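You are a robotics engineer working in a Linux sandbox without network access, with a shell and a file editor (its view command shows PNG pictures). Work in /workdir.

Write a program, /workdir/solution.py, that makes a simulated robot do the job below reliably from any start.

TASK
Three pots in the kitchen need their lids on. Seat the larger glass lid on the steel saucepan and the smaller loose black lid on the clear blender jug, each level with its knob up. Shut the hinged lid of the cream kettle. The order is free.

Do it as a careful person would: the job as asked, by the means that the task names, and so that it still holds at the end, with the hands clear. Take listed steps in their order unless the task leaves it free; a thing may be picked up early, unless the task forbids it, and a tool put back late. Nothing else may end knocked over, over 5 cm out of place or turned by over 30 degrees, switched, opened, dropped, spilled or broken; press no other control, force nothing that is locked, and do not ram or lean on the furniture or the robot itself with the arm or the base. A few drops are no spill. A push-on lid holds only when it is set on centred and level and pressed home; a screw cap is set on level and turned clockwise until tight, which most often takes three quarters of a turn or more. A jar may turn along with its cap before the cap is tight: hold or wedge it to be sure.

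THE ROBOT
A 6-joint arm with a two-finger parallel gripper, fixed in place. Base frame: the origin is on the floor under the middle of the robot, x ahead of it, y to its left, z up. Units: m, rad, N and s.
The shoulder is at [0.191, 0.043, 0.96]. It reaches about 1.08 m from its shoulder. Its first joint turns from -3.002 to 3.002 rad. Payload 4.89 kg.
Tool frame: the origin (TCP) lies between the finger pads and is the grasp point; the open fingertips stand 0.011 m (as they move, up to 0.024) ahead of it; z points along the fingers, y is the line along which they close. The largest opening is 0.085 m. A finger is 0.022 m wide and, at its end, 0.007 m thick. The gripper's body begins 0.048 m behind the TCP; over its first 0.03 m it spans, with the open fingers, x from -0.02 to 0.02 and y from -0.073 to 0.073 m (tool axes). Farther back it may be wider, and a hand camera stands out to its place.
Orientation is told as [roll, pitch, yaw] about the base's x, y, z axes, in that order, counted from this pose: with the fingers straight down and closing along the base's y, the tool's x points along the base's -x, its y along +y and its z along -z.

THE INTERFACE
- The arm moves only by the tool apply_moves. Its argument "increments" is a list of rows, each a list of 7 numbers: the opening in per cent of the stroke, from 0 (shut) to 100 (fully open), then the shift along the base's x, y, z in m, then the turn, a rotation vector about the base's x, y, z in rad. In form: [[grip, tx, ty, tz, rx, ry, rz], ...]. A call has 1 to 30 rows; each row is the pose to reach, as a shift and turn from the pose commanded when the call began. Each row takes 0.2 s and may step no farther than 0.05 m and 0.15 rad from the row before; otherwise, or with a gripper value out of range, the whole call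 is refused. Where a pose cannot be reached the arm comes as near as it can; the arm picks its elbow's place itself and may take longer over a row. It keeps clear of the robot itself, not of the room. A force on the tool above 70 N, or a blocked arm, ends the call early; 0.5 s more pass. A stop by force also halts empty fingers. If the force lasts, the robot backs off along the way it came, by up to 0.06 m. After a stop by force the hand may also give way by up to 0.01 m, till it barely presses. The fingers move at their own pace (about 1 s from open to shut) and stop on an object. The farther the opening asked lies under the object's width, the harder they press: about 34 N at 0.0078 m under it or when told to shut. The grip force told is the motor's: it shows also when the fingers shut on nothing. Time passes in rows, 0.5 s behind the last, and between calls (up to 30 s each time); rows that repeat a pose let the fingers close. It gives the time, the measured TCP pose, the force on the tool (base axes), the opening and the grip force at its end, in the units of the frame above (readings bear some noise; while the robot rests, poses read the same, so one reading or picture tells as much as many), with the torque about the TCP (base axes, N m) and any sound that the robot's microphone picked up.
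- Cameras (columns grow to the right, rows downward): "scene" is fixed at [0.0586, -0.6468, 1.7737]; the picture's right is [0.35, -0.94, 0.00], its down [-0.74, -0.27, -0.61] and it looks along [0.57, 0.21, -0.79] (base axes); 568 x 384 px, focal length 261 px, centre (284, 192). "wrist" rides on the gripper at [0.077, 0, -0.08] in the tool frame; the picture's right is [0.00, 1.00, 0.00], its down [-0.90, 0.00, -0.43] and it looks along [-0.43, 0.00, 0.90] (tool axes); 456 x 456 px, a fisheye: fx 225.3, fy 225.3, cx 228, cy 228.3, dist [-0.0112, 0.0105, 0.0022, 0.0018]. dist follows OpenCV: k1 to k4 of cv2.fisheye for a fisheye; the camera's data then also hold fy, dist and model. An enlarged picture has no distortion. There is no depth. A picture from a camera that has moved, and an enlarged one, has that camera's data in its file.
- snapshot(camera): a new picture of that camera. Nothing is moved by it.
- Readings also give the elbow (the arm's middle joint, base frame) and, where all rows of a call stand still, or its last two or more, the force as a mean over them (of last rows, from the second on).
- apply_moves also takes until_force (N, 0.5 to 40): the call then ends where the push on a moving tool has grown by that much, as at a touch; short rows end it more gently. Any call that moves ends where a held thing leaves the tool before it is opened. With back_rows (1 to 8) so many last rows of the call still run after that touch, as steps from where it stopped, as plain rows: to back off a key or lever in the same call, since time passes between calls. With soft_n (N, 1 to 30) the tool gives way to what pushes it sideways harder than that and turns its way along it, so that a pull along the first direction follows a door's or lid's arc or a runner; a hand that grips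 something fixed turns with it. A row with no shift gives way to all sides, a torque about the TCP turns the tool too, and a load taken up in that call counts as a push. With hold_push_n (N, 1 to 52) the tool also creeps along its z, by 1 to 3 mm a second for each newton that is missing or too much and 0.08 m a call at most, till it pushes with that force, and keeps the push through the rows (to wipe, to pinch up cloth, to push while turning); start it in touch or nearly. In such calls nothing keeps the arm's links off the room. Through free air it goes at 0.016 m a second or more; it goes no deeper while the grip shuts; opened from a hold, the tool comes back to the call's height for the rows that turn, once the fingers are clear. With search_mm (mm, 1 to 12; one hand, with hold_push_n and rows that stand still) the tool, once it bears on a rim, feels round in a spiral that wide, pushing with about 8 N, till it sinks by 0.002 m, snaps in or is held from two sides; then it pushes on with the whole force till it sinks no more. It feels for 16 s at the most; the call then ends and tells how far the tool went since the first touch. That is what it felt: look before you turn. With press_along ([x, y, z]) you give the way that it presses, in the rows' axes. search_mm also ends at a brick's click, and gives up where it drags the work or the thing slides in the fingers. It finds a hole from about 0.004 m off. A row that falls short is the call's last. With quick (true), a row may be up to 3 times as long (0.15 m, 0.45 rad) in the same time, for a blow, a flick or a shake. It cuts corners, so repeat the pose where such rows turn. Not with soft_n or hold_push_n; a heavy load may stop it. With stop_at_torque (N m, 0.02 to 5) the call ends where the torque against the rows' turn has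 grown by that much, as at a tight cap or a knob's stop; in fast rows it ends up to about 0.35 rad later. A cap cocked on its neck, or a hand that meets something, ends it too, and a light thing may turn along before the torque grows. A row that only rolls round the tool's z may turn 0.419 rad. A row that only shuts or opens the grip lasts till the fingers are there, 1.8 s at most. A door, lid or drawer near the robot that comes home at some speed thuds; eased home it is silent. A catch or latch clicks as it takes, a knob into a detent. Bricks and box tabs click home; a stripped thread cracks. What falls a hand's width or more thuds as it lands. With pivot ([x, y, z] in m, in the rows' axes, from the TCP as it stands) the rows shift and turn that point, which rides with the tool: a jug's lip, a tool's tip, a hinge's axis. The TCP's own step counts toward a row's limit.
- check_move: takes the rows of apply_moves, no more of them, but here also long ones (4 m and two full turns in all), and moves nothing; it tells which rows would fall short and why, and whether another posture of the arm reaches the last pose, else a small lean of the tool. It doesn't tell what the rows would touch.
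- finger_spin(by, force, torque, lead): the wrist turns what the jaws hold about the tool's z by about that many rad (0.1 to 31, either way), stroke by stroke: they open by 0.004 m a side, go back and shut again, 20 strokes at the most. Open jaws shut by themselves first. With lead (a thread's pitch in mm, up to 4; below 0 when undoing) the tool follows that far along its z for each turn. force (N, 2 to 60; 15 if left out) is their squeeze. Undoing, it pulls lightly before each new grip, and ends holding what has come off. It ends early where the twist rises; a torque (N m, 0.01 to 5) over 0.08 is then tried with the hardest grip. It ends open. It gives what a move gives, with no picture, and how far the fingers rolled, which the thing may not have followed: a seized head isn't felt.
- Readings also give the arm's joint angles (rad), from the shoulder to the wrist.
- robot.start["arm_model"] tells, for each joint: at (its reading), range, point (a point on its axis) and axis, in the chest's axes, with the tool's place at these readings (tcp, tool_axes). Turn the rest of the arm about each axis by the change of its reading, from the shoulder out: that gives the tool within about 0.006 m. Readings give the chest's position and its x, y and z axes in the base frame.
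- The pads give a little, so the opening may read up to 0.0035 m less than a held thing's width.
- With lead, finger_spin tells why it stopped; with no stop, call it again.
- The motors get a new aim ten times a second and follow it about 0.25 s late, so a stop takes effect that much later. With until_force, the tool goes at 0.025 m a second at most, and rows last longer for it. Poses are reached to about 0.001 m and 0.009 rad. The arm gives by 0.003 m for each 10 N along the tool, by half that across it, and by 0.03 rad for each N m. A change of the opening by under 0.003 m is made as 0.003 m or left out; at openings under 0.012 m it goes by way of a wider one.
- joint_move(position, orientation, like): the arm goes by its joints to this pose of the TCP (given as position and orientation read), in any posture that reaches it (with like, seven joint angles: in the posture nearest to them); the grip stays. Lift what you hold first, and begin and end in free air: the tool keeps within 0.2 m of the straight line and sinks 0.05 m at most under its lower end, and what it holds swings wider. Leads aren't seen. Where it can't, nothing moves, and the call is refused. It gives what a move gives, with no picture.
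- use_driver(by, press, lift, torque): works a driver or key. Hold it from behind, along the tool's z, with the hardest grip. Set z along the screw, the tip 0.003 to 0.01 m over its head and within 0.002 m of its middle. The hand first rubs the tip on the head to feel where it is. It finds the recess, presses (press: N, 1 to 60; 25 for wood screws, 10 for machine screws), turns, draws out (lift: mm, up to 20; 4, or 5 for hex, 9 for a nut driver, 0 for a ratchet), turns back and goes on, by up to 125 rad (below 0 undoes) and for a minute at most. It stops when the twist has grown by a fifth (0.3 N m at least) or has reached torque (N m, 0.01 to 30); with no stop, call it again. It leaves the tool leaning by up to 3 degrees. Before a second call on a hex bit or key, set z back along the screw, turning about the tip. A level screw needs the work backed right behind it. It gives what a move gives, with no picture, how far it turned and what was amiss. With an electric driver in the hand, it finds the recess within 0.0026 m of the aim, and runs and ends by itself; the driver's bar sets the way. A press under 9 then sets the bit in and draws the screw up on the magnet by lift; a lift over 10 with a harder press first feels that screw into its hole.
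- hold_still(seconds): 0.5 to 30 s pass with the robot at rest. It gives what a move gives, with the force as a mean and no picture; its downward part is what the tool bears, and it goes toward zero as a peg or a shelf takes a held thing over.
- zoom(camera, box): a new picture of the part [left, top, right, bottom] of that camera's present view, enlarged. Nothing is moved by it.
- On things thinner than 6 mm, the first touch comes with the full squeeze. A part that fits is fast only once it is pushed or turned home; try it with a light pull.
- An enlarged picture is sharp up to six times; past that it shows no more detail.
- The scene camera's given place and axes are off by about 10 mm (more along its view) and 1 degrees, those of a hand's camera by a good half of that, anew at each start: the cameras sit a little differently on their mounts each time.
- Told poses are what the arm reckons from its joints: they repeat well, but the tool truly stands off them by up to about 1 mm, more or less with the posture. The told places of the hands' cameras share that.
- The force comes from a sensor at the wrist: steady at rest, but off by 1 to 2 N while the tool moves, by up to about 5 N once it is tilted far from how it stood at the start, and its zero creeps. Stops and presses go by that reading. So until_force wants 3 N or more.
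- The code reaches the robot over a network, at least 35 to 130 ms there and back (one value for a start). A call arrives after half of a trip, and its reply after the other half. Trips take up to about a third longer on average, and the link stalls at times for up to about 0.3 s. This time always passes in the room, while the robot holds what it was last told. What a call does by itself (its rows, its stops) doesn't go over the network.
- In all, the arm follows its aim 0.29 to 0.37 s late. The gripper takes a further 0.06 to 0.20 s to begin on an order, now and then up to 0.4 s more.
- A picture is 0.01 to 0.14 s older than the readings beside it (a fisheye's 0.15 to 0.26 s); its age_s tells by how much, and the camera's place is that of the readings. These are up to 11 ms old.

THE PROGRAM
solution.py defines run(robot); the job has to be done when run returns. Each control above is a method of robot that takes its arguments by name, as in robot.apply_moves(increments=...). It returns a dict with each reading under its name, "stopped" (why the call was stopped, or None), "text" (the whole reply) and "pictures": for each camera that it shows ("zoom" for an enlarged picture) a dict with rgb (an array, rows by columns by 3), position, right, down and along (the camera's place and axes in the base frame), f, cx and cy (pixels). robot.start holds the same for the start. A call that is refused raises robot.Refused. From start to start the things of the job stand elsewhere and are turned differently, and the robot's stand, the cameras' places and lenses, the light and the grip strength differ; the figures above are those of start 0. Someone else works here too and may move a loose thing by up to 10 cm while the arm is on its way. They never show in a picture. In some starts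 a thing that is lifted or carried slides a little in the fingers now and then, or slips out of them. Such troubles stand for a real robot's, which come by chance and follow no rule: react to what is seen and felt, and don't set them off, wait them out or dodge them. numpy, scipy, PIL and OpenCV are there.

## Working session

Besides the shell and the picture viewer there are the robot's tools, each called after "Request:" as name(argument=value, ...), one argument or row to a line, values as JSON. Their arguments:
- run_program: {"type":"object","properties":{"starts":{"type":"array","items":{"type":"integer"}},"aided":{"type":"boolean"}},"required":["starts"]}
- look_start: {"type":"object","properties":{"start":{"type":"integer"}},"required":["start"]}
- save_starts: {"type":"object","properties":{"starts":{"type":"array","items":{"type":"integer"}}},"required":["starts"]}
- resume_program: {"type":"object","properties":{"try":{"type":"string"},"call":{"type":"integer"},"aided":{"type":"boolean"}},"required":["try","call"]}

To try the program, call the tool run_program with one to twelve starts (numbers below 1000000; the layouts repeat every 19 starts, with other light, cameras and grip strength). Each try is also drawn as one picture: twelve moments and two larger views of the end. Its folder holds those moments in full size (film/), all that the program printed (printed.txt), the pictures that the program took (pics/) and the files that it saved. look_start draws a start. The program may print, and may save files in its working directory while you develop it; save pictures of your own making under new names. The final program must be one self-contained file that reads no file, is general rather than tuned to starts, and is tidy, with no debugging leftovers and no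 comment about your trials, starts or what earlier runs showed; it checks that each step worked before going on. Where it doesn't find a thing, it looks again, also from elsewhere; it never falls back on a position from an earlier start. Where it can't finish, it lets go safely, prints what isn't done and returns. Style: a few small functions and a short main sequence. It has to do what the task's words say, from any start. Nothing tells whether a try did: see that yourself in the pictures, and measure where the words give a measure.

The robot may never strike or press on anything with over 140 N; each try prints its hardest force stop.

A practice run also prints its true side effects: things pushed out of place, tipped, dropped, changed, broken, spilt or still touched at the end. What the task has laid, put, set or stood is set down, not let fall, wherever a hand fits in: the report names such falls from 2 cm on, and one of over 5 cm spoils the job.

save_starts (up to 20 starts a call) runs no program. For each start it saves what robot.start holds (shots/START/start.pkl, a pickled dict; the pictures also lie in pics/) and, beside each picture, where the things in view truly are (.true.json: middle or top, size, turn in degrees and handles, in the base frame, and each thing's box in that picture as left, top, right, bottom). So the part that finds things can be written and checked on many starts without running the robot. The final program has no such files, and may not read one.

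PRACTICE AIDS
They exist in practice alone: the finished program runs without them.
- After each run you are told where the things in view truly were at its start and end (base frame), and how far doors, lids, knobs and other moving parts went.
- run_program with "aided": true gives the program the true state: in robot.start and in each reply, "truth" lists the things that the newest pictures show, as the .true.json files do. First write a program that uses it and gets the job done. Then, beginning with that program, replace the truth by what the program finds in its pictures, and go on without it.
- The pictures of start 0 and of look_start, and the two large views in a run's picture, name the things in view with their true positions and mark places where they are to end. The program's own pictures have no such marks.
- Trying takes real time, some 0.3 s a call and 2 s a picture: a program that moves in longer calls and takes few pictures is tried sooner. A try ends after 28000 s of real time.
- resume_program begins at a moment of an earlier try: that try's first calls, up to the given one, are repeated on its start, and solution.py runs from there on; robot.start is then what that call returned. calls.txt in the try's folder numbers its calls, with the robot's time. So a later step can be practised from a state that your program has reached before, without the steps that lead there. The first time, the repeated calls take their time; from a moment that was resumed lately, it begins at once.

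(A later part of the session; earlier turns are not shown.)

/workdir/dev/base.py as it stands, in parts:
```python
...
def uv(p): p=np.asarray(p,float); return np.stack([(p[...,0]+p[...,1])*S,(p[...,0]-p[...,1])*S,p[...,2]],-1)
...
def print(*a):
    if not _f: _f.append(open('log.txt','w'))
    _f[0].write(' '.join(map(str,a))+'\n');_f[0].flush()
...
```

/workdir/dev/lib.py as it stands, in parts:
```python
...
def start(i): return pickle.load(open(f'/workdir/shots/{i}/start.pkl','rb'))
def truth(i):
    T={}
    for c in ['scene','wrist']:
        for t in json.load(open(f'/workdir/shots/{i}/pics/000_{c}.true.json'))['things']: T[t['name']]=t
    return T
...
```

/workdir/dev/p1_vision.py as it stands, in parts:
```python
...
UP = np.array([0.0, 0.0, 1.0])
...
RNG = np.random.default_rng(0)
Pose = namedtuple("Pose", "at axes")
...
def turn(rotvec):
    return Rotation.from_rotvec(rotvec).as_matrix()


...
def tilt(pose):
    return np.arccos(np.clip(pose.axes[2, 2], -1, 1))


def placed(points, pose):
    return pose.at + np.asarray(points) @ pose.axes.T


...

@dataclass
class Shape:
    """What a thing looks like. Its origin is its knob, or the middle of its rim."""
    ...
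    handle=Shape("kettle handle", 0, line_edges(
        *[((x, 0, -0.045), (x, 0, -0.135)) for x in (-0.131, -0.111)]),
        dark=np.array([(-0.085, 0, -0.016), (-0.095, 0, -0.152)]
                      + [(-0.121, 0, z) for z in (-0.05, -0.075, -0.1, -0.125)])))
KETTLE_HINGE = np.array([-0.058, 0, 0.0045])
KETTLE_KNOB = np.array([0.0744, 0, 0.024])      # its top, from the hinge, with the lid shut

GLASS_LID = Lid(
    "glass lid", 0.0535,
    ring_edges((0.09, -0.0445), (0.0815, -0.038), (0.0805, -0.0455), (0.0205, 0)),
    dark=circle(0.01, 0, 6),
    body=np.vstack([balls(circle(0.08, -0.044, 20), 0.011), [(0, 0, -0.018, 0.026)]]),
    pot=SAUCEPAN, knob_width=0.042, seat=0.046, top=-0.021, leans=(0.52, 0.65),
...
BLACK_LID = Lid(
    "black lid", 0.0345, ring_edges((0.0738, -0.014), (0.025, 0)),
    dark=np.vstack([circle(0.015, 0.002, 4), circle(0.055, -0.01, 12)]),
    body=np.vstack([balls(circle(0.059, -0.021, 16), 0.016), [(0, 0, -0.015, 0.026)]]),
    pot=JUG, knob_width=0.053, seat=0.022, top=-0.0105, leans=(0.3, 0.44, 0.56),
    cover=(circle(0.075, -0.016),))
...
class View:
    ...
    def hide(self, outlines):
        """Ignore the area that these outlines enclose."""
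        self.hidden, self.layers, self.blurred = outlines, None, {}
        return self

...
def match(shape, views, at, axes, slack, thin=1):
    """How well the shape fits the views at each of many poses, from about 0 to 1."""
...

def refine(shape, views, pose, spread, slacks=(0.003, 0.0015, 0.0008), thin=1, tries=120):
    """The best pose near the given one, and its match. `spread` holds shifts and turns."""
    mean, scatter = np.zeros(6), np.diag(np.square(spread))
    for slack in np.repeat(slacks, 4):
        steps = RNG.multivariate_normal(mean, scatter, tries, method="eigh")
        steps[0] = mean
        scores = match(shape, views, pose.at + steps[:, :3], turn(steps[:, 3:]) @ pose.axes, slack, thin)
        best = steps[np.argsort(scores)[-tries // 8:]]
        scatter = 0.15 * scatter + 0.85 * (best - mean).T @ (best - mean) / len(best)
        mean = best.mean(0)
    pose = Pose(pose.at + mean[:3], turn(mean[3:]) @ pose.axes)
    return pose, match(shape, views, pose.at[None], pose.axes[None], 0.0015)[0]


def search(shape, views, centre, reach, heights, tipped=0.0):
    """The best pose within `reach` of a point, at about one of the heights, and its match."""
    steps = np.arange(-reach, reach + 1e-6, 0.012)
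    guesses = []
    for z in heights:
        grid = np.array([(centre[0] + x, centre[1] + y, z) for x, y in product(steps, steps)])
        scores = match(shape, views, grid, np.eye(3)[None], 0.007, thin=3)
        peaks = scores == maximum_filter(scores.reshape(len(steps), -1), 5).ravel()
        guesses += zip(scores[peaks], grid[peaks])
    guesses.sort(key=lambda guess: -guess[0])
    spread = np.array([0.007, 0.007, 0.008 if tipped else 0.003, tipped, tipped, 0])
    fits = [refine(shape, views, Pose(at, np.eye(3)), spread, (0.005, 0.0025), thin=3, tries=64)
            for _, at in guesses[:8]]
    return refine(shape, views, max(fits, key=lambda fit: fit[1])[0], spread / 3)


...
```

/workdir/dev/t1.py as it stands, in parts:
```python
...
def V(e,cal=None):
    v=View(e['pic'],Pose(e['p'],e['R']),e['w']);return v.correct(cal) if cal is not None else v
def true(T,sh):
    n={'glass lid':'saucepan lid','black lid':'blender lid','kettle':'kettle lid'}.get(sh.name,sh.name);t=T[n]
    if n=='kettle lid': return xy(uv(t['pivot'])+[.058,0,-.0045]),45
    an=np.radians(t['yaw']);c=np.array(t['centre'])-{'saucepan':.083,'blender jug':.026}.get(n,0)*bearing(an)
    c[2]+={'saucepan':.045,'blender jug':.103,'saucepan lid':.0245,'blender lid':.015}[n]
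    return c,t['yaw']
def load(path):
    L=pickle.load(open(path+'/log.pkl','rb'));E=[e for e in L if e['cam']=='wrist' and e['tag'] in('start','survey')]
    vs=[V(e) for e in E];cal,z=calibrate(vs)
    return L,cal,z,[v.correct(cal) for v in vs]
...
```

View /tmp/m.png

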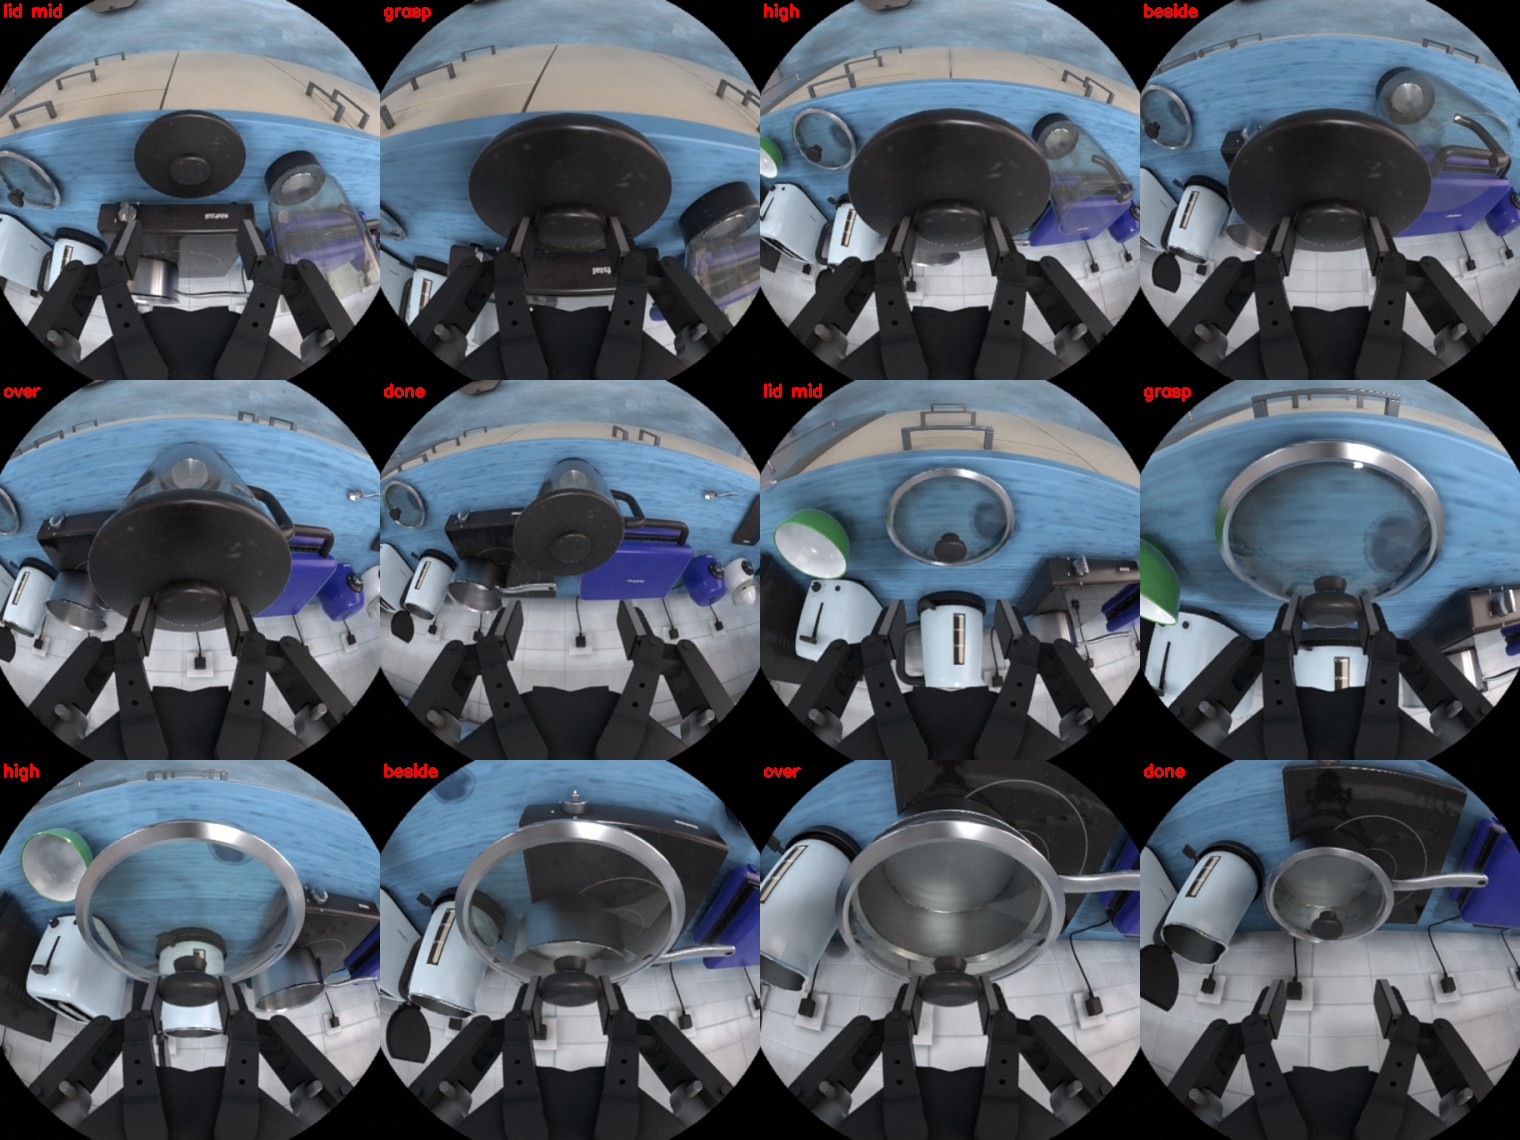

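```bash
cd /workdir/dev; cat > t4.py <<'E'
from t1 import *
for st in (0,2,3,6,7,9):
    L,cal,z,vs=load(f'../runs/005_start{st}')
    print(st)
    pots=[i for i,e in enumerate(L) if e['tag']=='pot']
    for sh,nm,E in((BLACK_LID,'blender lid',L[pots[0]:pots[4]]),(GLASS_LID,'saucepan lid',L[pots[4]:])):
        D={e['tag']:e for e in E if e['cam']=='wrist'}
        o=''
        for tag in('lid mid','lid near','grasp'):
            e=D[tag];c,_=true(e['T'],sh);v=V(e,cal)
            p,s=search(sh,[v],c+[.01,.01,0],.11,[z+sh.height]);
            q,s2=refine(sh,[v],Pose(np.r_[p.at[:2],z+sh.height],np.eye(3)),[.002,.002,0,0,0,0])
            o+=f' {tag} {(uv(p.at-c)*1e3).round(1)} {s:.2f} {(uv(q.at-c)*1e3).round(1)[:2]} {s2:.2f}|'
        print('  ',sh.name,o)
        g=D['grasp'];rel=Pose(g['R'].T@(q.at-g['p']),g['R'].T);o=''
        for tag in('lifted','high','beside','over','on'):
            if tag not in D: continue
            e=D[tag];c,_=true(e['T'],sh);v=V(e,cal)
            p0=Pose(e['p']+e['R']@rel.at,e['R']@rel.axes)
            p,s=refine(sh,[v],p0,[.003,.003,.003,.1,.1,0],(.006,.003,.0015,.0008,.0005))
            o+=f' {tag} {(uv(p.at-c)*1e3).round(1)} t{np.degrees(tilt(p)):.1f}/{e["T"][nm]["tilt"]} {s:.2f}|'
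        print('        ',o);o=''
        for tag in('high','beside','over'):
            if tag not in D: continue
            e=D[tag];c,_=true(e['T'],sh.pot);v=V(e,cal)
            p0=Pose(e['p']+e['R']@rel.at,e['R']@rel.axes)
            v.hide([placed(x,p0) for x in sh.cover])
            p,s=search(sh.pot,[v],c+[.01,.01,0],.11,[z+sh.pot.height])
            o+=f' pot@{tag} {(uv(p.at-c)*1e3).round(1)} {s:.2f}|'
        if 'done' in D:
            e=D['done'];c,_=true(e['T'],sh);v=V(e,cal)
            p,s=search(sh,[v],c+[.01,.01,0],.04,[z+sh.pot.height+sh.seat],.08)
            o+=f' done {(uv(p.at-c)*1e3).round(1)} t{np.degrees(tilt(p)):.1f}/{e["T"][nm]["tilt"]} {s:.2f}'
        print('        ',o)
E
python t4.py
```

```text
0
   black lid  lid mid [0.4 1.7 0.2] 0.62 [0.5 1.9] 0.62| lid near [0.8 1.8 1.6] 0.62 [0.8 2.7] 0.58| grasp [0.4 0.7 1.5] 0.64 [ 0.2 -0.4] 0.59|
          lifted [ 0.8 -0.7  1.9] t3.1/0 0.67| high [ 0.4 -0.5  1. ] t1.5/0 0.63| beside [-1.5 -0.5  1.2] t1.9/0 0.66| over [-1.   0.8  1.2] t1.9/0 0.60| on [-0.4  1.3 -0.4] t3.1/0 0.60|
          pot@high [ 0.2  1.5 -0.2] 0.52| pot@beside [-0.6  0.4  0.2] 0.60| pot@over [83.4 65.4 -5.8] 0.41| done [-2.7  1.4  0.5] t6.4/6 0.65
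   glass lid  lid mid [-0.1  0.7  0.7] 0.72 [-0.   1.5] 0.71| lid near [-0.   0.3  1. ] 0.70 [0.1 0.7] 0.69| grasp [-0.2 -0.5  1. ] 0.74 [-0.3 -1.2] 0.72|
          lifted [ 0.6 -0.5 -2.9] t2.7/0 0.69| high [ 0.9 -0.1  1.2] t0.7/0 0.70| beside [2.  0.9 0.5] t1.0/0 0.71| over [-0.3 -0.6 -3.2] t2.7/0 0.61| on [ 1.2 -1.5  0.7] t1.2/1 0.68|
          pot@high [0.6 1.3 0.1] 0.57| pot@beside [-0.3  3.6 -3.2] 0.43| pot@over [-0.2 -1.1 -0.5] 0.67| done [-0.2  0.3  0.4] t1.5/0 0.65
2
   black lid  lid mid [ 0.2  1.  -0.7] 0.74 [ 0.2 -0.2] 0.78| lid near [0.7 0.8 0.6] 0.70 [0.6 0.9] 0.70| grasp [ 0.9  0.2 -0.4] 0.71 [1.  0.3] 0.71|
          lifted [ 1.5 -2.4 -0.2] t2.6/0 0.70| high [ 0.2  1.4 -1.8] t4.8/0 0.60| beside [-0.3  2.   0.6] t0.6/0 0.65| over [-0.5  1.6 -0.5] t3.4/0 0.61| on [1.8 0.6 0.4] t1.1/0 0.64|
          pot@high [ 0.5 -1.5 -1. ] 0.49| pot@beside [-0.9  0.3 -1. ] 0.59| pot@over [-0.7 -2.3  1.7] 0.48| done [0.7 0.7 0.5] t1.5/0 0.60
   glass lid  lid mid [ 0.9 -0.1 -0.5] 0.72 [ 1.3 -0.5] 0.71| lid near [ 8.8 -9.8  0.6] 0.67 [ 8.5 -8.9] 0.67| grasp [ 0.6 -0.7  0.1] 0.69 [ 0.9 -0.7] 0.70|
          lifted [ 0.9  5.2 -0.2] t13.0/12 0.60| high [-1.7 -0.8 -8.4] t18.4/19 0.42| beside [ 1.  10.  -5.4] t23.7/20 0.49| over [  2.9   8.3 -10.1] t21.4/20 0.42| on [ 4.3  9.8 -7.1] t23.5/26 0.50|
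          pot@high [ 3.1  1.8 -1.6] 0.59| pot@beside [-0.1  2.6 -2.7] 0.36| pot@over [ 1.3  4.8 -2.4] 0.37| done [ 1.5  3.9 -3.4] t2.7/8 0.58
3
   black lid  lid mid [1.2 1.  0.5] 0.73 [1.2 0.9] 0.73| lid near [1.5 0.3 2.3] 0.73 [1.  3.3] 0.66| grasp [1.7 1.  2.1] 0.74 [1.5 0.3] 0.69|
          lifted [ 1.6 -2.6 -0.6] t3.7/1 0.71| high [0.1 0.1 1.5] t0.9/1 0.65| beside [ 2.3 -0.5  0.7] t1.9/1 0.68| over [1.5 0.7 1.3] t1.0/1 0.66| on [ 1.2 -1.1  0.6] t1.2/1 0.66|
          pot@high [ 1.5 -1.7  0.6] 0.57| pot@beside [ 2.  -1.8  0.5] 0.63| pot@over [ 1.4 -3.3  1.7] 0.42| done [ 1.9 -0.4  1. ] t6.7/7 0.59
   glass lid  lid mid [ 1.3 -1.1  0.9] 0.73 [ 1.2 -0.4] 0.73| lid near [ 1.4 -1.   1.1] 0.69 [ 1.4 -0.5] 0.69| grasp [ 1.8 -0.8  1. ] 0.69 [ 1.6 -0.4] 0.67|
          lifted [ 1.5 -0.7  1.1] t0.4/0 0.67| high [ 1.4 -1.   1.8] t0.1/0 0.58| beside [-0.8  0.1 -0. ] t1.7/0 0.63| over [ 2.2 -1.   1.5] t0.3/0 0.59| on [-0.7 -0.7 -2.9] t1.3/1 0.60|
          pot@high [ 4.6  4.1 -1.1] 0.57| pot@beside [ 1.4  0.9 -1. ] 0.42| pot@over [ 1.5 -2.1  0.5] 0.66| done [0.3 0.5 0.2] t5.4/4 0.61
6
   black lid  lid mid [-1.3  1.2 -0. ] 0.57 [-1.3  1.2] 0.57| lid near [-1.3  1.1  0.7] 0.62 [-1.   1.5] 0.59| grasp [-0.5  0.9  0.8] 0.62 [-0.6  0.9] 0.60|
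          lifted [-0.5 -1.5  0.4] t4.3/0 0.72| high [-0.1 -2.  -0.6] t2.9/0 0.62| beside [-0.3  1.  -0.1] t1.4/0 0.61| over [-2.1 -1.4 -0.5] t2.2/0 0.63| on [ 0.  -1.4 -0.3] t4.4/0 0.61|
          pot@high [ 1.7  0.4 -0.9] 0.47| pot@beside [ 0.4  0.6 -0.8] 0.53| pot@over [ 0.7 -1.5  0.3] 0.47| done [-2.7  2.3 -0. ] t0.9/0 0.54
   glass lid  lid mid [-1.1  0.1 -0.5] 0.70 [-1.3  0.2] 0.70| lid near [-0.9  0.5  0.9] 0.67 [-0.7  1. ] 0.67| grasp [-1.1  0.2  0.4] 0.62 [-0.6  0. ] 0.61|
          lifted [-0.1 -1.1  0.8] t1.0/0 0.62| high [-1.3  0.9  0.9] t1.4/0 0.57| beside [-0.4 -1.1  0.6] t1.1/0 0.57| over [ 2.2  0.9 -1.8] t3.3/0 0.54| on [ 0.7  0.7 -0.7] t2.3/1 0.53|
          pot@high [ 4.   4.2 -1.5] 0.42| pot@beside [-0.2  3.8 -2.8] 0.32| pot@over [-0.7 -0.5 -0.8] 0.64| done [-0.1 -0.1  0.9] t2.0/0 0.55
7
   black lid  lid mid [-0.2  1.5  0.4] 0.72 [-0.1  1.9] 0.66| lid near [-0.   1.5  1.2] 0.65 [-0.6  2.9] 0.59| grasp [0.5 1.2 1.4] 0.62 [0.2 0.9] 0.58|
          lifted [-0.5 -1.2 -0.2] t3.1/0 0.67| high [-0.3  0.3  1.3] t1.6/0 0.61| beside [-1.   1.1  0.3] t1.2/0 0.65| over [-1.2 -0.1  1. ] t0.8/0 0.63| on [-0.9 -0.1  1.2] t1.0/0 0.64|
          pot@high [0.5 0.6 0.7] 0.48| pot@beside [0.6 0.8 0.2] 0.58| pot@over [ 0.1 -1.4  1.8] 0.43| done [-1.8  2.   0.4] t2.3/0 0.56
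   glass lid  lid mid [-0.4  1.6  0.4] 0.70 [-0.2  2.1] 0.68| lid near [-1.   1.2  0.9] 0.66 [-0.9  1.8] 0.64| grasp [-0.7  0.8  0.8] 0.62 [-0.6  0.6] 0.58|
          lifted [-0.8 -0.2  0.3] t0.9/0 0.61| high [-0.3  0.1  1.2] t0.4/0 0.56| beside [1.9 1.5 0.9] t1.2/0 0.55| over [-0.5  1.8 -1.2] t2.4/0 0.50| on [-0.1 -0.   1.1] t0.1/0 0.50|
          pot@high [-1.   2.   0.3] 0.51| pot@beside [-0.   1.1 -0.5] 0.39| pot@over [ 0.  -0.6 -0.2] 0.62| done [ 0.4  1.8 -0.1] t2.0/0 0.54
9
   black lid  lid mid [ 0.8  1.1 -1.4] 0.63 [0.7 0.2] 0.62| lid near [0.9 0.9 0.2] 0.62 [0.9 1.1] 0.61| grasp [ 1.6 -0.1 -0.5] 0.64 [ 1.7 -0.2] 0.63|
          lifted [ 1.1 -2.4 -0.1] t3.4/0 0.66| high [-0.9  1.8 -2.2] t4.2/0 0.56| beside [0.9 1.5 0.2] t0.5/0 0.67| over [-0.1 -0.4  0. ] t0.9/0 0.66| on [ 0.7  2.6 -2.1] t4.7/0 0.53|
          pot@high [ 2.2 -2.7 -1. ] 0.52| pot@beside [ 1.6 -2.2 -0.8] 0.59| pot@over [55.  74.3 -6.3] 0.37| done [ 2.6 -0.2  0.4] t7.9/7 0.54
   glass lid  lid mid [ 1.4  0.5 -0.7] 0.70 [1.5 0.8] 0.70| lid near [1.4 0.1 0.1] 0.67 [1.7 0.5] 0.67| grasp [ 1.3 -0.3  0.5] 0.50 [3.  0.1] 0.47|
          lifted [10.7 -7.8 44. ] t26.8/0 0.34| high [ 10.   -1.9 178.1] t15.4/0 -0.03|
          pot@high [12.8  8.6 -4.3] 0.41|
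```

```bash
cd /workdir/dev; python - <<'E'
from lib import *
for i in range(19):
    T=truth(i);k=T['kettle lid']
    if i==0: print(k); print(T.keys())
    o=uv(k['pivot'])-[.027,.798,1.115]
    print(i,k.get('now'),k.get('axis'),(uv(k['pivot'])).round(3),*[ (n[:10],(uv(T[n]['centre'])-o)[:2].round(2).tolist(),T[n].get('yaw')) for n in('saucepan lid','blender lid','saucepan','blender jug') if n in T])
E
sed -n 1,200p ../runs/005_start3/log.txt | tail -12 | cut -c1-220
```

```text
{'name': 'kettle lid', 'centre': [0.589, -0.54, 1.172], 'handles': [[0.574, -0.555, 1.192]], 'moves': 'turns', 'axis': [0.71, -0.71, 0.0], 'pivot': [0.583, -0.545, 1.115], 'now': 82.0, 'shut_open': [0.0, 82.0], 'box': [91, 301, 119, 332]}
dict_keys(['saucepan lid', 'saucepan', 'blender lid', 'blender jug', 'kettle lid'])
0 82.0 [0.71, -0.71, 0.0] [0.027 0.798 1.115] ('saucepan l', [0.11, 0.54], -170.0) ('blender li', [0.38, 0.5], -135.0) ('saucepan', [0.43, 0.76], 45.0) ('blender ju', [0.62, 0.49], -134.0)
1 82.0 [0.71, -0.71, 0.0] [0.027 0.798 1.115] ('saucepan l', [0.08, 0.51], 162.0) ('blender li', [0.38, 0.5], -135.0) ('saucepan', [0.32, 0.7], 143.0) ('blender ju', [0.63, 0.51], 45.0)
2 82.0 [0.71, -0.71, 0.0] [-0.023  0.747  1.115] ('saucepan l', [0.09, 0.55], 79.0) ('blender li', [0.37, 0.48], -131.0) ('saucepan', [0.43, 0.76], 45.0) ('blender ju', [0.6, 0.48], -126.0)
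3 82.0 [0.71, -0.71, 0.0] [-0.023  0.848  1.115] ('saucepan l', [0.08, 0.52], -9.0) ('blender li', [0.43, 0.47], 46.0) ('saucepan', [0.39, 0.75], 62.0) ('blender ju', [0.63, 0.51], 45.0)
4 82.0 [0.71, -0.71, 0.0] [0.027 0.798 1.115] ('saucepan l', [0.08, 0.54], -105.0) ('blender li', [0.38, 0.5], -135.0) ('saucepan', [0.34, 0.7], 126.0) ('blender ju', [0.66, 0.5], 52.0)
5 82.0 [0.71, -0.71, 0.0] [0.027 0.798 1.115] ('saucepan l', [0.09, 0.52], -28.0) ('blender li', [0.38, 0.5], -135.0) ('saucepan', [0.43, 0.76], 45.0) ('blender ju', [0.63, 0.51], 45.0)
6 82.0 [0.71, -0.71, 0.0] [0.076 0.798 1.115] ('saucepan l', [0.11, 0.59], -56.0) ('blender li', [0.38, 0.5], -135.0) ('saucepan', [0.41, 0.78], -147.0) ('blender ju', [0.65, 0.48], 41.0)
7 82.0 [0.71, -0.71, 0.0] [0.027 0.748 1.115] ('saucepan l', [0.08, 0.53], 31.0) ('blender li', [0.44, 0.48], -139.0) ('saucepan', [0.38, 0.75], 41.0) ('blender ju', [0.63, 0.51], 45.0)
8 82.0 [0.71, -0.71, 0.0] [-0.023  0.798  1.115] ('saucepan l', [0.13, 0.49], -52.0) ('blender li', [0.38, 0.5], -135.0) ('saucepan', [0.36, 0.71], 148.0) ('blender ju', [0.63, 0.51], 45.0)
9 82.0 [0.71, -0.71, 0.0] [-0.023  0.798  1.115] ('saucepan l', [0.08, 0.58], 123.0) ('blender li', [0.38, 0.5], -135.0) ('saucepan', [0.37, 0.75], -136.0) ('blender ju', [0.63, 0.51], 45.0)
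10 82.0 [0.71, -0.71, 0.0] [0.027 0.748 1.115] ('saucepan l', [0.09, 0.52], -73.0) ('blender li', [0.38, 0.5], -135.0) ('saucepan', [0.34, 0.7], 143.0) ('blender ju', [0.65, 0.47], 39.0)
11 82.0 [0.71, -0.71, 0.0] [-0.023  0.798  1.115] ('saucepan l', [0.1, 0.56], 97.0) ('blender li', [0.38, 0.5], -135.0) ('saucepan', [0.43, 0.76], 45.0) ('blender ju', [0.6, 0.49], 45.0)
12 82.0 [0.71, -0.71, 0.0] [0.027 0.748 1.115] ('saucepan l', [0.11, 0.52], -132.0) ('blender li', [0.38, 0.5], -135.0) ('saucepan', [0.38, 0.77], 48.0) ('blender ju', [0.63, 0.51], 45.0)
13 82.0 [0.71, -0.71, 0.0] [0.026 0.798 1.115] ('saucepan l', [0.1, 0.51], 27.0) ('blender li', [0.38, 0.5], -135.0) ('saucepan', [0.34, 0.72], 128.0) ('blender ju', [0.63, 0.48], 54.0)
14 82.0 [0.71, -0.71, 0.0] [0.026 0.798 1.115] ('saucepan l', [0.09, 0.5], 63.0) ('blender li', [0.32, 0.48], 145.0) ('saucepan', [0.39, 0.74], -121.0) ('blender ju', [0.63, 0.51], 45.0)
15 82.0 [0.71, -0.71, 0.0] [0.026 0.798 1.115] ('saucepan l', [0.09, 0.55], 91.0) ('blender li', [0.38, 0.5], -135.0) ('saucepan', [0.43, 0.76], 45.0) ('blender ju', [0.74, 0.48], 49.0)
16 82.0 [0.71, -0.71, 0.0] [0.027 0.798 1.115] ('saucepan l', [0.11, 0.54], -6.0) ('blender li', [0.44, 0.48], -45.0) ('saucepan', [0.43, 0.76], 45.0) ('blender ju', [0.63, 0.51], 45.0)
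17 82.0 [0.71, -0.71, 0.0] [0.027 0.748 1.115] ('saucepan l', [0.12, 0.52], -147.0) ('blender li', [0.38, 0.5], -135.0) ('saucepan', [0.37, 0.73], -131.0) ('blender ju', [0.63, 0.51], 45.0)
18 82.0 [0.71, -0.71, 0.0] [-0.023  0.798  1.115] ('saucepan l', [0.12, 0.51], 21.0) ('blender li', [0.38, 0.5], -135.0) ('saucepan', [0.37, 0.76], -110.0) ('blender ju', [0.63, 0.51], 45.0)sed: can't read ../runs/005_start3/log.txt: No such file or directory
```

```bash
cd /workdir/dev; python - <<'E'
from lib import *
s=start(0);m=s['arm_model']
print(s.keys())
for k,v in m.items():
    if isinstance(v,list) and isinstance(v[0],dict):
        for j in v: print(j)
    else: print(k,v)
print(s['text'][:1500])
E
cat ../runs/005_start3/calls.txt | head -8 | cut -c1-200; ls ../runs/005_start3
```

```text
dict_keys(['stopped', 'text', 't', 'position', 'orientation', 'wrist_force', 'torque', 'gripper_width', 'finger_force', 'joint angles', 'elbow', 'chest position', 'chest axes', 'pictures', 'arm_model'])
at [-1.25699, -0.18658, 0.0, 1.04842, 0.86394, 1.57167, -1.25664]
range [[-2.96706, 2.96706], [-1.65806, 1.95477], [0.0, 0.0], [0.03491, 2.86234], [-1.15192, 4.76475], [-2.96706, 2.96706], [-3.05433, 3.05433]]
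point [[0.06, 0.0, 0.0], [0.1913, 0.0426, 0.0], [0.1913, 0.0426, 0.0], [0.0423, 0.0772, 0.4176], [0.1342, -0.2058, 0.6728], [0.255, -0.1666, 0.6728], [0.2858, -0.262, 0.573]]
axis [[0.0, 0.0, 1.0], [0.9512, 0.3087, 0.0], [0.0, 0.0, 0.0], [0.9512, 0.3087, 0.0], [-0.9512, -0.3087, 0.0], [-0.3087, 0.9512, -0.0021], [-0.0002, -0.0023, -1.0]]
slides [False, False, False, False, False, False, False]
tcp [0.2858, -0.2623, 0.431]
tool_axes [[-1.0, 0.0004, 0.0002], [0.0004, 1.0, -0.0023], [-0.0002, -0.0023, -1.0]]
t: 0.0
position: [0.2859, -0.2621, 1.3909]
orientation: [-0.002, 0.0, 0.0]
wrist_force: [0.0, 0.0, 0.0]
torque: [0.0, 0.0, 0.0]
gripper_width: 0.0853
finger_force: 0.0
joint angles: [-1.257, -0.187, 0.0, 1.049, 0.864, 1.571, -1.257]
elbow: [0.0422, 0.0771, 1.378]
chest position: [-0.0, -0.0001, 0.9599]
chest axes: [[1.0, 0.0002, 0.0], [-0.0002, 1.0, 0.0], [0.0, 0.0, 1.0]]
1 2.5 s apply_moves
2 2.6 s snapshot
3 4.9 s apply_moves
4 5.0 s snapshot
5 7.4 s apply_moves
6 7.5 s snapshot
7 10.1 s apply_moves
8 10.2 s snapshot
calls.txt
film
film.png
log.pkl
pics
printed.txt
solution.py
```

```bash
cd /workdir/dev; python - <<'E'
import re
s=open('p1_vision.py').read()
old=s[s.index("def refine("):s.index("def search(")]
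new='''def refine(shape, views, pose, spread, slacks=(0.003, 0.0015, 0.0008), thin=1, tries=120):
    """The best pose near the given one, and its match.

    `spread` tells how far off it may be: shifts along and turns about its own axes.
    """
    def stepped(steps):
        return pose.at + steps[:, :3] @ pose.axes.T, pose.axes @ turn(steps[:, 3:])

    mean, scatter = np.zeros(6), np.diag(np.square(spread))
    for slack in np.repeat(slacks, 5):
        steps = RNG.multivariate_normal(mean, scatter, tries, method="eigh")
        steps[0] = mean
        best = steps[np.argsort(match(shape, views, *stepped(steps), slack, thin))[-tries // 8:]]
        scatter = 0.15 * scatter + 0.85 * (best - mean).T @ (best - mean) / len(best)
        mean = best.mean(0)
    at, axes = stepped(mean[None])
    return Pose(at[0], axes[0]), match(shape, views, at, axes, 0.0015)[0]


'''
s=s.replace(old,new)
s=s.replace("@dataclass\n","@dataclass(eq=False)\n")
s=s.replace("for x in (-0.131, -0.111)","for x in (-0.135, -0.115)").replace("[(-0.085, 0, -0.016), (-0.095, 0, -0.152)]","[(-0.089, 0, -0.016), (-0.099, 0, -0.152)]").replace("[(-0.121, 0, z) for z","[(-0.125, 0, z) for z")
s=s.replace("KETTLE_HINGE = np.array([-0.058, 0, 0.0045])\nKETTLE_KNOB = np.array([0.0744, 0, 0.024])      # its top, from the hinge, with the lid shut\n","KETTLE_HINGE = np.array([-0.062, 0, 0.0045])\n")
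open('p1_vision.py','w').write(s)
s=open('t1.py').read().replace("[.058,0,-.0045]","[.062,0,-.0045]");open('t1.py','w').write(s)
E
cat > t5.py <<'E'
from t1 import *
for st in (0,2,3,6,7,9):
    L,cal,z,vs=load(f'../runs/005_start{st}')
    print(st)
    pots=[i for i,e in enumerate(L) if e['tag']=='pot']
    for sh,nm,E in((BLACK_LID,'blender lid',L[pots[0]:pots[4]]),(GLASS_LID,'saucepan lid',L[pots[4]:])):
        D={e['tag']:e for e in E if e['cam']=='wrist'}
        g=D['grasp'];c,_=true(g['T'],sh);Y=turn(UP*np.radians(-45))
        q,s2=refine(sh,[V(g,cal)],Pose(np.r_[c[:2],z+sh.height],Y),[.002,.002,.002,0,0,0])
        rel=Pose(g['R'].T@(q.at-g['p']),g['R'].T@Y);e0=uv(q.at-c)
        print('   ',sh.name,(e0*1e3).round(1),round(s2,2))
        for tag in('lifted','high','beside','over'):
            if tag not in D: continue
            e=D[tag];c,_=true(e['T'],sh);v=V(e,cal);o=''
            p0=Pose(e['p']+e['R']@rel.at,e['R']@rel.axes)
            for sp,sl in(([.0005,.0005,.0005,0,0,0],(.0015,.0008)),([.002,.0005,.002,.01,.03,0],(.003,.0015,.0008)),([.005,.001,.005,.05,.2,0],(.012,.006,.003,.0015,.0008)),([.005,.001,.005,.05,.2,0],(.012,.006,.003,.0015,.0008))):
                p,s=refine(sh,[v],p0,sp,sl)
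                o+=f' {(uv(p.at-c)*1e3-e0*1e3).round(1)} t{np.degrees(tilt(p)):.1f} {s:.2f}|'
            print('        ',tag,e['T'][nm]['tilt'],o.replace('  ',' '))
E
python t5.py
```

```text
0
    black lid [-0.1 -0.5  0.8] 0.61
         lifted 0  [0.9 2.9 1.2] t0.1 0.65| [ 1.2 -1.3 0.4] t4.2 0.69| [0.8 0.7 0.7] t1.6 0.67| [2.3 0.3 0.8] t3.1 0.63|
         high 0  [0.5 2.8 0.7] t0.1 0.62| [ 0.6 -0.5 0.1] t1.4 0.66| [0.4 0.1 0.2] t1.5 0.65| [ 2.3 -0.4 -2.2] t3.2 0.47|
         beside 0  [0.6 0.6 0.9] t0.2 0.67| [-0.1 -0.5 0.2] t1.6 0.70| [0.3 0.3 0.8] t0.6 0.67| [-0.6 0.1 -0.4] t1.5 0.61|
         over 0  [0.5 1.8 0.6] t0.2 0.65| [ 1. -0.1 0.9] t0.2 0.64| [ 2. -0.8 0.3] t1.1 0.64| [ 0.2 -1.3 -0.3] t1.9 0.68|
    glass lid [-0.3 -1.2  0.7] 0.65
         lifted 0  [0.3 0.8 0.5] t0.0 0.64| [0.2 0.2 0.5] t0.8 0.64| [ 1.9 0.6 -0.1] t1.4 0.63| [-2.2 0. -2.3] t2.9 0.58|
         high 0  [ 0.4 0. -0.1] t0.0 0.60| [1.7 1.6 0.6] t1.2 0.59| [1.4 1.3 0.7] t0.8 0.59| [-0.9 0.2 -0.5] t0.9 0.60|
         beside 0  [ 1.  0.9 -0.4] t0.1 0.59| [ 1.3 0.1 -0.7] t0.8 0.60| [ 3.1 1.8 -0.4] t1.2 0.60| [ 2.6 1.9 -0.1] t0.9 0.60|
         over 0  [ 0.1 0.2 -1.9] t0.1 0.53| [ 0.4 1.9 -0.8] t1.4 0.54| [-4.3 2.6 -7.3] t2.8 0.48| [ 0.3 1.9 -0.7] t1.6 0.54|
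2
    black lid [ 0.9  0.4 -0.3] 0.73
         lifted 0  [ 0. -0.1 1.5] t0.0 0.72| [-0.4 -0.3 1. ] t1.1 0.72| [-0.4 -0.7 0.9] t1.2 0.72| [-0.7 -1.2 0.5] t1.9 0.70|
         high 0  [-0.4 1.9 0.1] t0.0 0.64| [-0.8 1.  0.8] t1.0 0.66| [-0.1 0.9 -0.1] t3.0 0.62| [-0.1 -2.4 -1.1] t2.9 0.60|
         beside 0  [-0.2 0.2 0.7] t0.0 0.68| [-0.3 -0.3 0.3] t1.2 0.68| [-0.3 1.5 0.7] t1.4 0.65| [-0.5 1.3 -0.8] t5.4 0.58|
         over 0  [-0.1 2.1 1. ] t0.1 0.69| [-0.7 2.  0.9] t0.7 0.71| [-1.1 1.5 1. ] t0.9 0.71| [-1. -2.3 0.5] t1.7 0.68|
    glass lid [ 0.6 -0.7  0.2] 0.7
         lifted 12  [ 1.  1.3 -0.9] t0.2 0.32| [ 0.3 5.7 -0.5] t12.7 0.60| [-0.8 5.4 -1.3] t9.9 0.53| [ 0.3 6.2 -0.6] t13.0 0.61|
         high 19  [ 4.3 6. -3.9] t0.1 0.17| [ 1.6 -5.4 1. ] t3.2 0.28| [ 0.2 10.1 -11.6] t20.9 0.47| [ 0.2 10.2 -12. ] t20.7 0.46|
         beside 20  [ 1.5 3.8 -2.9] t0.2 0.18| [ 3.1 -1.6 1.2] t15.3 0.30| [ 1.9  9.3 -10.4] t22.2 0.41| [ 0.8 10.2 -11.2] t21.3 0.42|
         over 20  [ 3.5 6.7 -2.2] t0.3 0.14| [ 1.7 7.8 -2.2] t16.2 0.36| [-1.3 8.9 -9.8] t21.6 0.42| [ -0.3  9.1 -11.2] t21.0 0.42|
3
    black lid [1.2 1.1 2. ] 0.68
         lifted 1  [ 0.3 0.2 -0.4] t0.1 0.64| [-0.9 0.1 -0.6] t1.3 0.67| [-0.6 -0.5 -2. ] t2.9 0.55| [ 0.4 -3.8 -1.8] t5.4 0.69|
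         high 1  [-0.9 -1.1 -0.7] t0.1 0.60| [-1.2 -1.1 -0.6] t0.8 0.63| [-1.3 -3.4 -1.3] t2.7 0.63| [-0.7 -4.8 -1.7] t3.8 0.66|
         beside 1  [ 0.2 -0.7 -0.8] t0.0 0.63| [-0.3 -0.6 -0.9] t1.1 0.67| [ 0.8 -0.5 -0.6] t0.7 0.64| [ 0.3 -4.4 -2.1] t3.6 0.70|
         over 1  [-0.3 -1.4 -0. ] t0.1 0.62| [-0.3 -3.2 -0.8] t2.0 0.67| [-0.1 -3.2 -0.6] t1.7 0.67| [-0.5 -3.2 -0.9] t2.1 0.67|
    glass lid [ 1.9 -0.9  1.3] 0.69
         lifted 0  [-1.  0.4 -0.2] t0.0 0.67| [-0.7 0.3 -0.1] t0.2 0.67| [-0.2 0.4 -0.3] t0.4 0.67| [-0.5 0.4 -0.1] t0.2 0.67|
         high 0  [-0.3 -0.2 0. ] t0.0 0.58| [-0.8 -0.3 0. ] t0.3 0.58| [-2.1 0.6 -1. ] t1.7 0.59| [-1.3 -0.1 -1.4] t1.1 0.56|
         beside 0  [-0.4 0.4 -0.1] t0.3 0.61| [-0.5 0.9 -0.1] t0.5 0.62| [ 1.  0.9 -1.1] t1.4 0.60| [-1.  0.9 -0.8] t0.8 0.62|
         over 0  [-0.4 -0.2 0.1] t0.3 0.58| [-0.  0.  0.1] t0.5 0.60| [-0.8 1. -4.5] t2.1 0.58| [-0.4 1.1 -4.7] t2.3 0.59|
6
    black lid [-0.4  1.   0.9] 0.63
         lifted 0  [ 0.2 -0.1 0.2] t0.0 0.67| [ 0.4 -2.5 -0.5] t3.9 0.71| [ 0.7 -1.9 -0.4] t2.7 0.70| [ 1.2 -1.7 0.4] t1.2 0.64|
         high 0  [0.5 0.8 0.6] t0.0 0.59| [ 0.3 -2.9 -1.4] t2.7 0.64| [ 1.6 -1.8 -1.6] t3.2 0.54| [-1.3 0.2 0.7] t1.6 0.60|
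         beside 0  [-0.4 -0.8 -0.3] t0.0 0.60| [-0.9 -2.6 -1.5] t2.8 0.65| [-0.3 -0.6 -1.2] t1.7 0.63| [-1. -0.9 -1.2] t1.8 0.63|
         over 0  [-0.8 -1.3 0.2] t0.0 0.62| [-1.1 -1.4 -0.7] t1.2 0.65| [ 1.4 0.1 -0.3] t2.0 0.55| [-1.  1.1 -3. ] t6.4 0.50|
    glass lid [-1.  -0.   0.6] 0.62
         lifted 0  [ 0.8 -0.2 0.4] t0.0 0.60| [ 0.9 -0.8 0.2] t0.9 0.61| [ 1.9 1.1 -2.3] t2.0 0.57| [ 1. -1.7 0. ] t1.6 0.61|
         high 0  [ 1.1 -0.5 0.8] t0.0 0.56| [-2.4 0.9 0.2] t1.9 0.58| [-1.  0.1 0.1] t1.4 0.57| [-2.5 1. -0.1] t2.1 0.57|
         beside 0  [ 0.3 -0.2 -0.3] t0.0 0.56| [ 0.4 -0.6 -0.2] t0.4 0.57| [0.3 1. 0.2] t1.0 0.54| [0. 0.4 0.4] t0.3 0.54|
         over 0  [ 0.6 -0.6 -1.5] t0.0 0.54| [ 1. -0.4 -0.7] t0.8 0.55| [ 1.8 0. -1. ] t1.4 0.55| [ 1.4 -0.2 -0.6] t1.1 0.55|
7
    black lid [0.5 1.4 1.4] 0.64
         lifted 0  [-0.6 0.8 0.3] t0.0 0.61| [-1. -2.7 -1.8] t3.2 0.65| [-0.7 -2.8 -0.6] t6.2 0.63| [-1.1 -2.4 -2.6] t3.6 0.64|
         high 0  [-0.8 0.8 0.2] t0.0 0.57| [-0.8 -2.9 -1.4] t3.1 0.64| [-0.4 -2.8 -1.7] t3.3 0.63| [-1.9 -3.7 -0.1] t2.6 0.58|
         beside 0  [-0.9 -0.1 -0.7] t0.0 0.63| [-0.6 -1.2 -1.1] t1.4 0.65| [-1.9 -2.4 -1.8] t2.8 0.66| [-1.9 -2.3 -1.5] t2.4 0.66|
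         over 0  [-1.1 0.3 -0.2] t0.0 0.61| [-1. -2.7 -0.7] t1.2 0.63| [-0.9 -1.4 -0.9] t1.3 0.63| [-1.7 0.4 -2.5] t4.7 0.55|
    glass lid [-0.5  0.6  1. ] 0.62
         lifted 0  [-0.5 -0.2 -0.8] t0.0 0.62| [-0.1 -0.6 -0.7] t0.6 0.62| [ 0.3 -0.7 -0.6] t1.0 0.61| [-0.1 -0.5 -0.6] t0.5 0.62|
         high 0  [ 0.5 -0.7 0.1] t0.0 0.56| [ 0.3 -0.5 0.1] t0.5 0.56| [ 0.4 -0.9 0.1] t0.2 0.56| [ 0. -0.7 0.1] t0.4 0.56|
         beside 0  [0.5 0.4 0.3] t0.0 0.53| [ 2.9 1.4 -1. ] t2.2 0.54| [ 0.3 2. -2.6] t2.4 0.51| [-1.  1.4 -1. ] t3.0 0.49|
         over 0  [ 0.1 -1.2 -2.2] t0.0 0.47| [-0.4 0.3 -1.1] t1.3 0.49| [-0.4 0.8 -1.9] t2.0 0.50| [-0.5 0.2 -1.4] t1.3 0.50|
9
    black lid [ 1.7 -0.4 -0.6] 0.64
         lifted 0  [-0.3 2.1 1.1] t0.0 0.65| [-0.6 -1.9 0.3] t3.3 0.68| [-1.3 -2.  0.5] t2.9 0.66| [ 0.1 -1.8 0.1] t3.2 0.69|
         high 0  [-1.9 2.6 -0. ] t0.1 0.62| [-1.1 -1.1 -1.1] t2.5 0.64| [-1.2 0.5 0.3] t0.7 0.62| [-2.1 2.4 0.3] t0.8 0.64|
         beside 0  [-0.3 2.1 0.6] t0.1 0.68| [ 0.2 -1.7 -0.2] t2.2 0.70| [-0.3 0.5 0.7] t0.4 0.68| [ 0.1 -1.8 -0.5] t2.3 0.69|
         over 0  [-0.9 0.3 0.9] t0.2 0.67| [-0.4 -0.2 0.2] t0.9 0.69| [-1.6 1.4 0.8] t2.2 0.63| [-1.5 1.9 0.4] t1.4 0.67|
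    glass lid [ 1.4 -0.4  0.5] 0.5
         lifted 0  [ 0.1 0.9 38.4] t0.0 0.03| [ -3.6 -25.9 14.2] t22.1 0.18| [ 0.6 0.4 -0.7] t0.9 0.62| [ 0.3 0.7 -0.8] t0.9 0.62|
         high 0  [ -0.2 -1.6 177.5] t0.0 -0.16| [ -4.7 -2.4 178.4] t3.4 -0.14| [ 5.7 54. 125. ] t25.4 0.03| [ 2.3 15.8 184.6] t18.1 -0.10|
```

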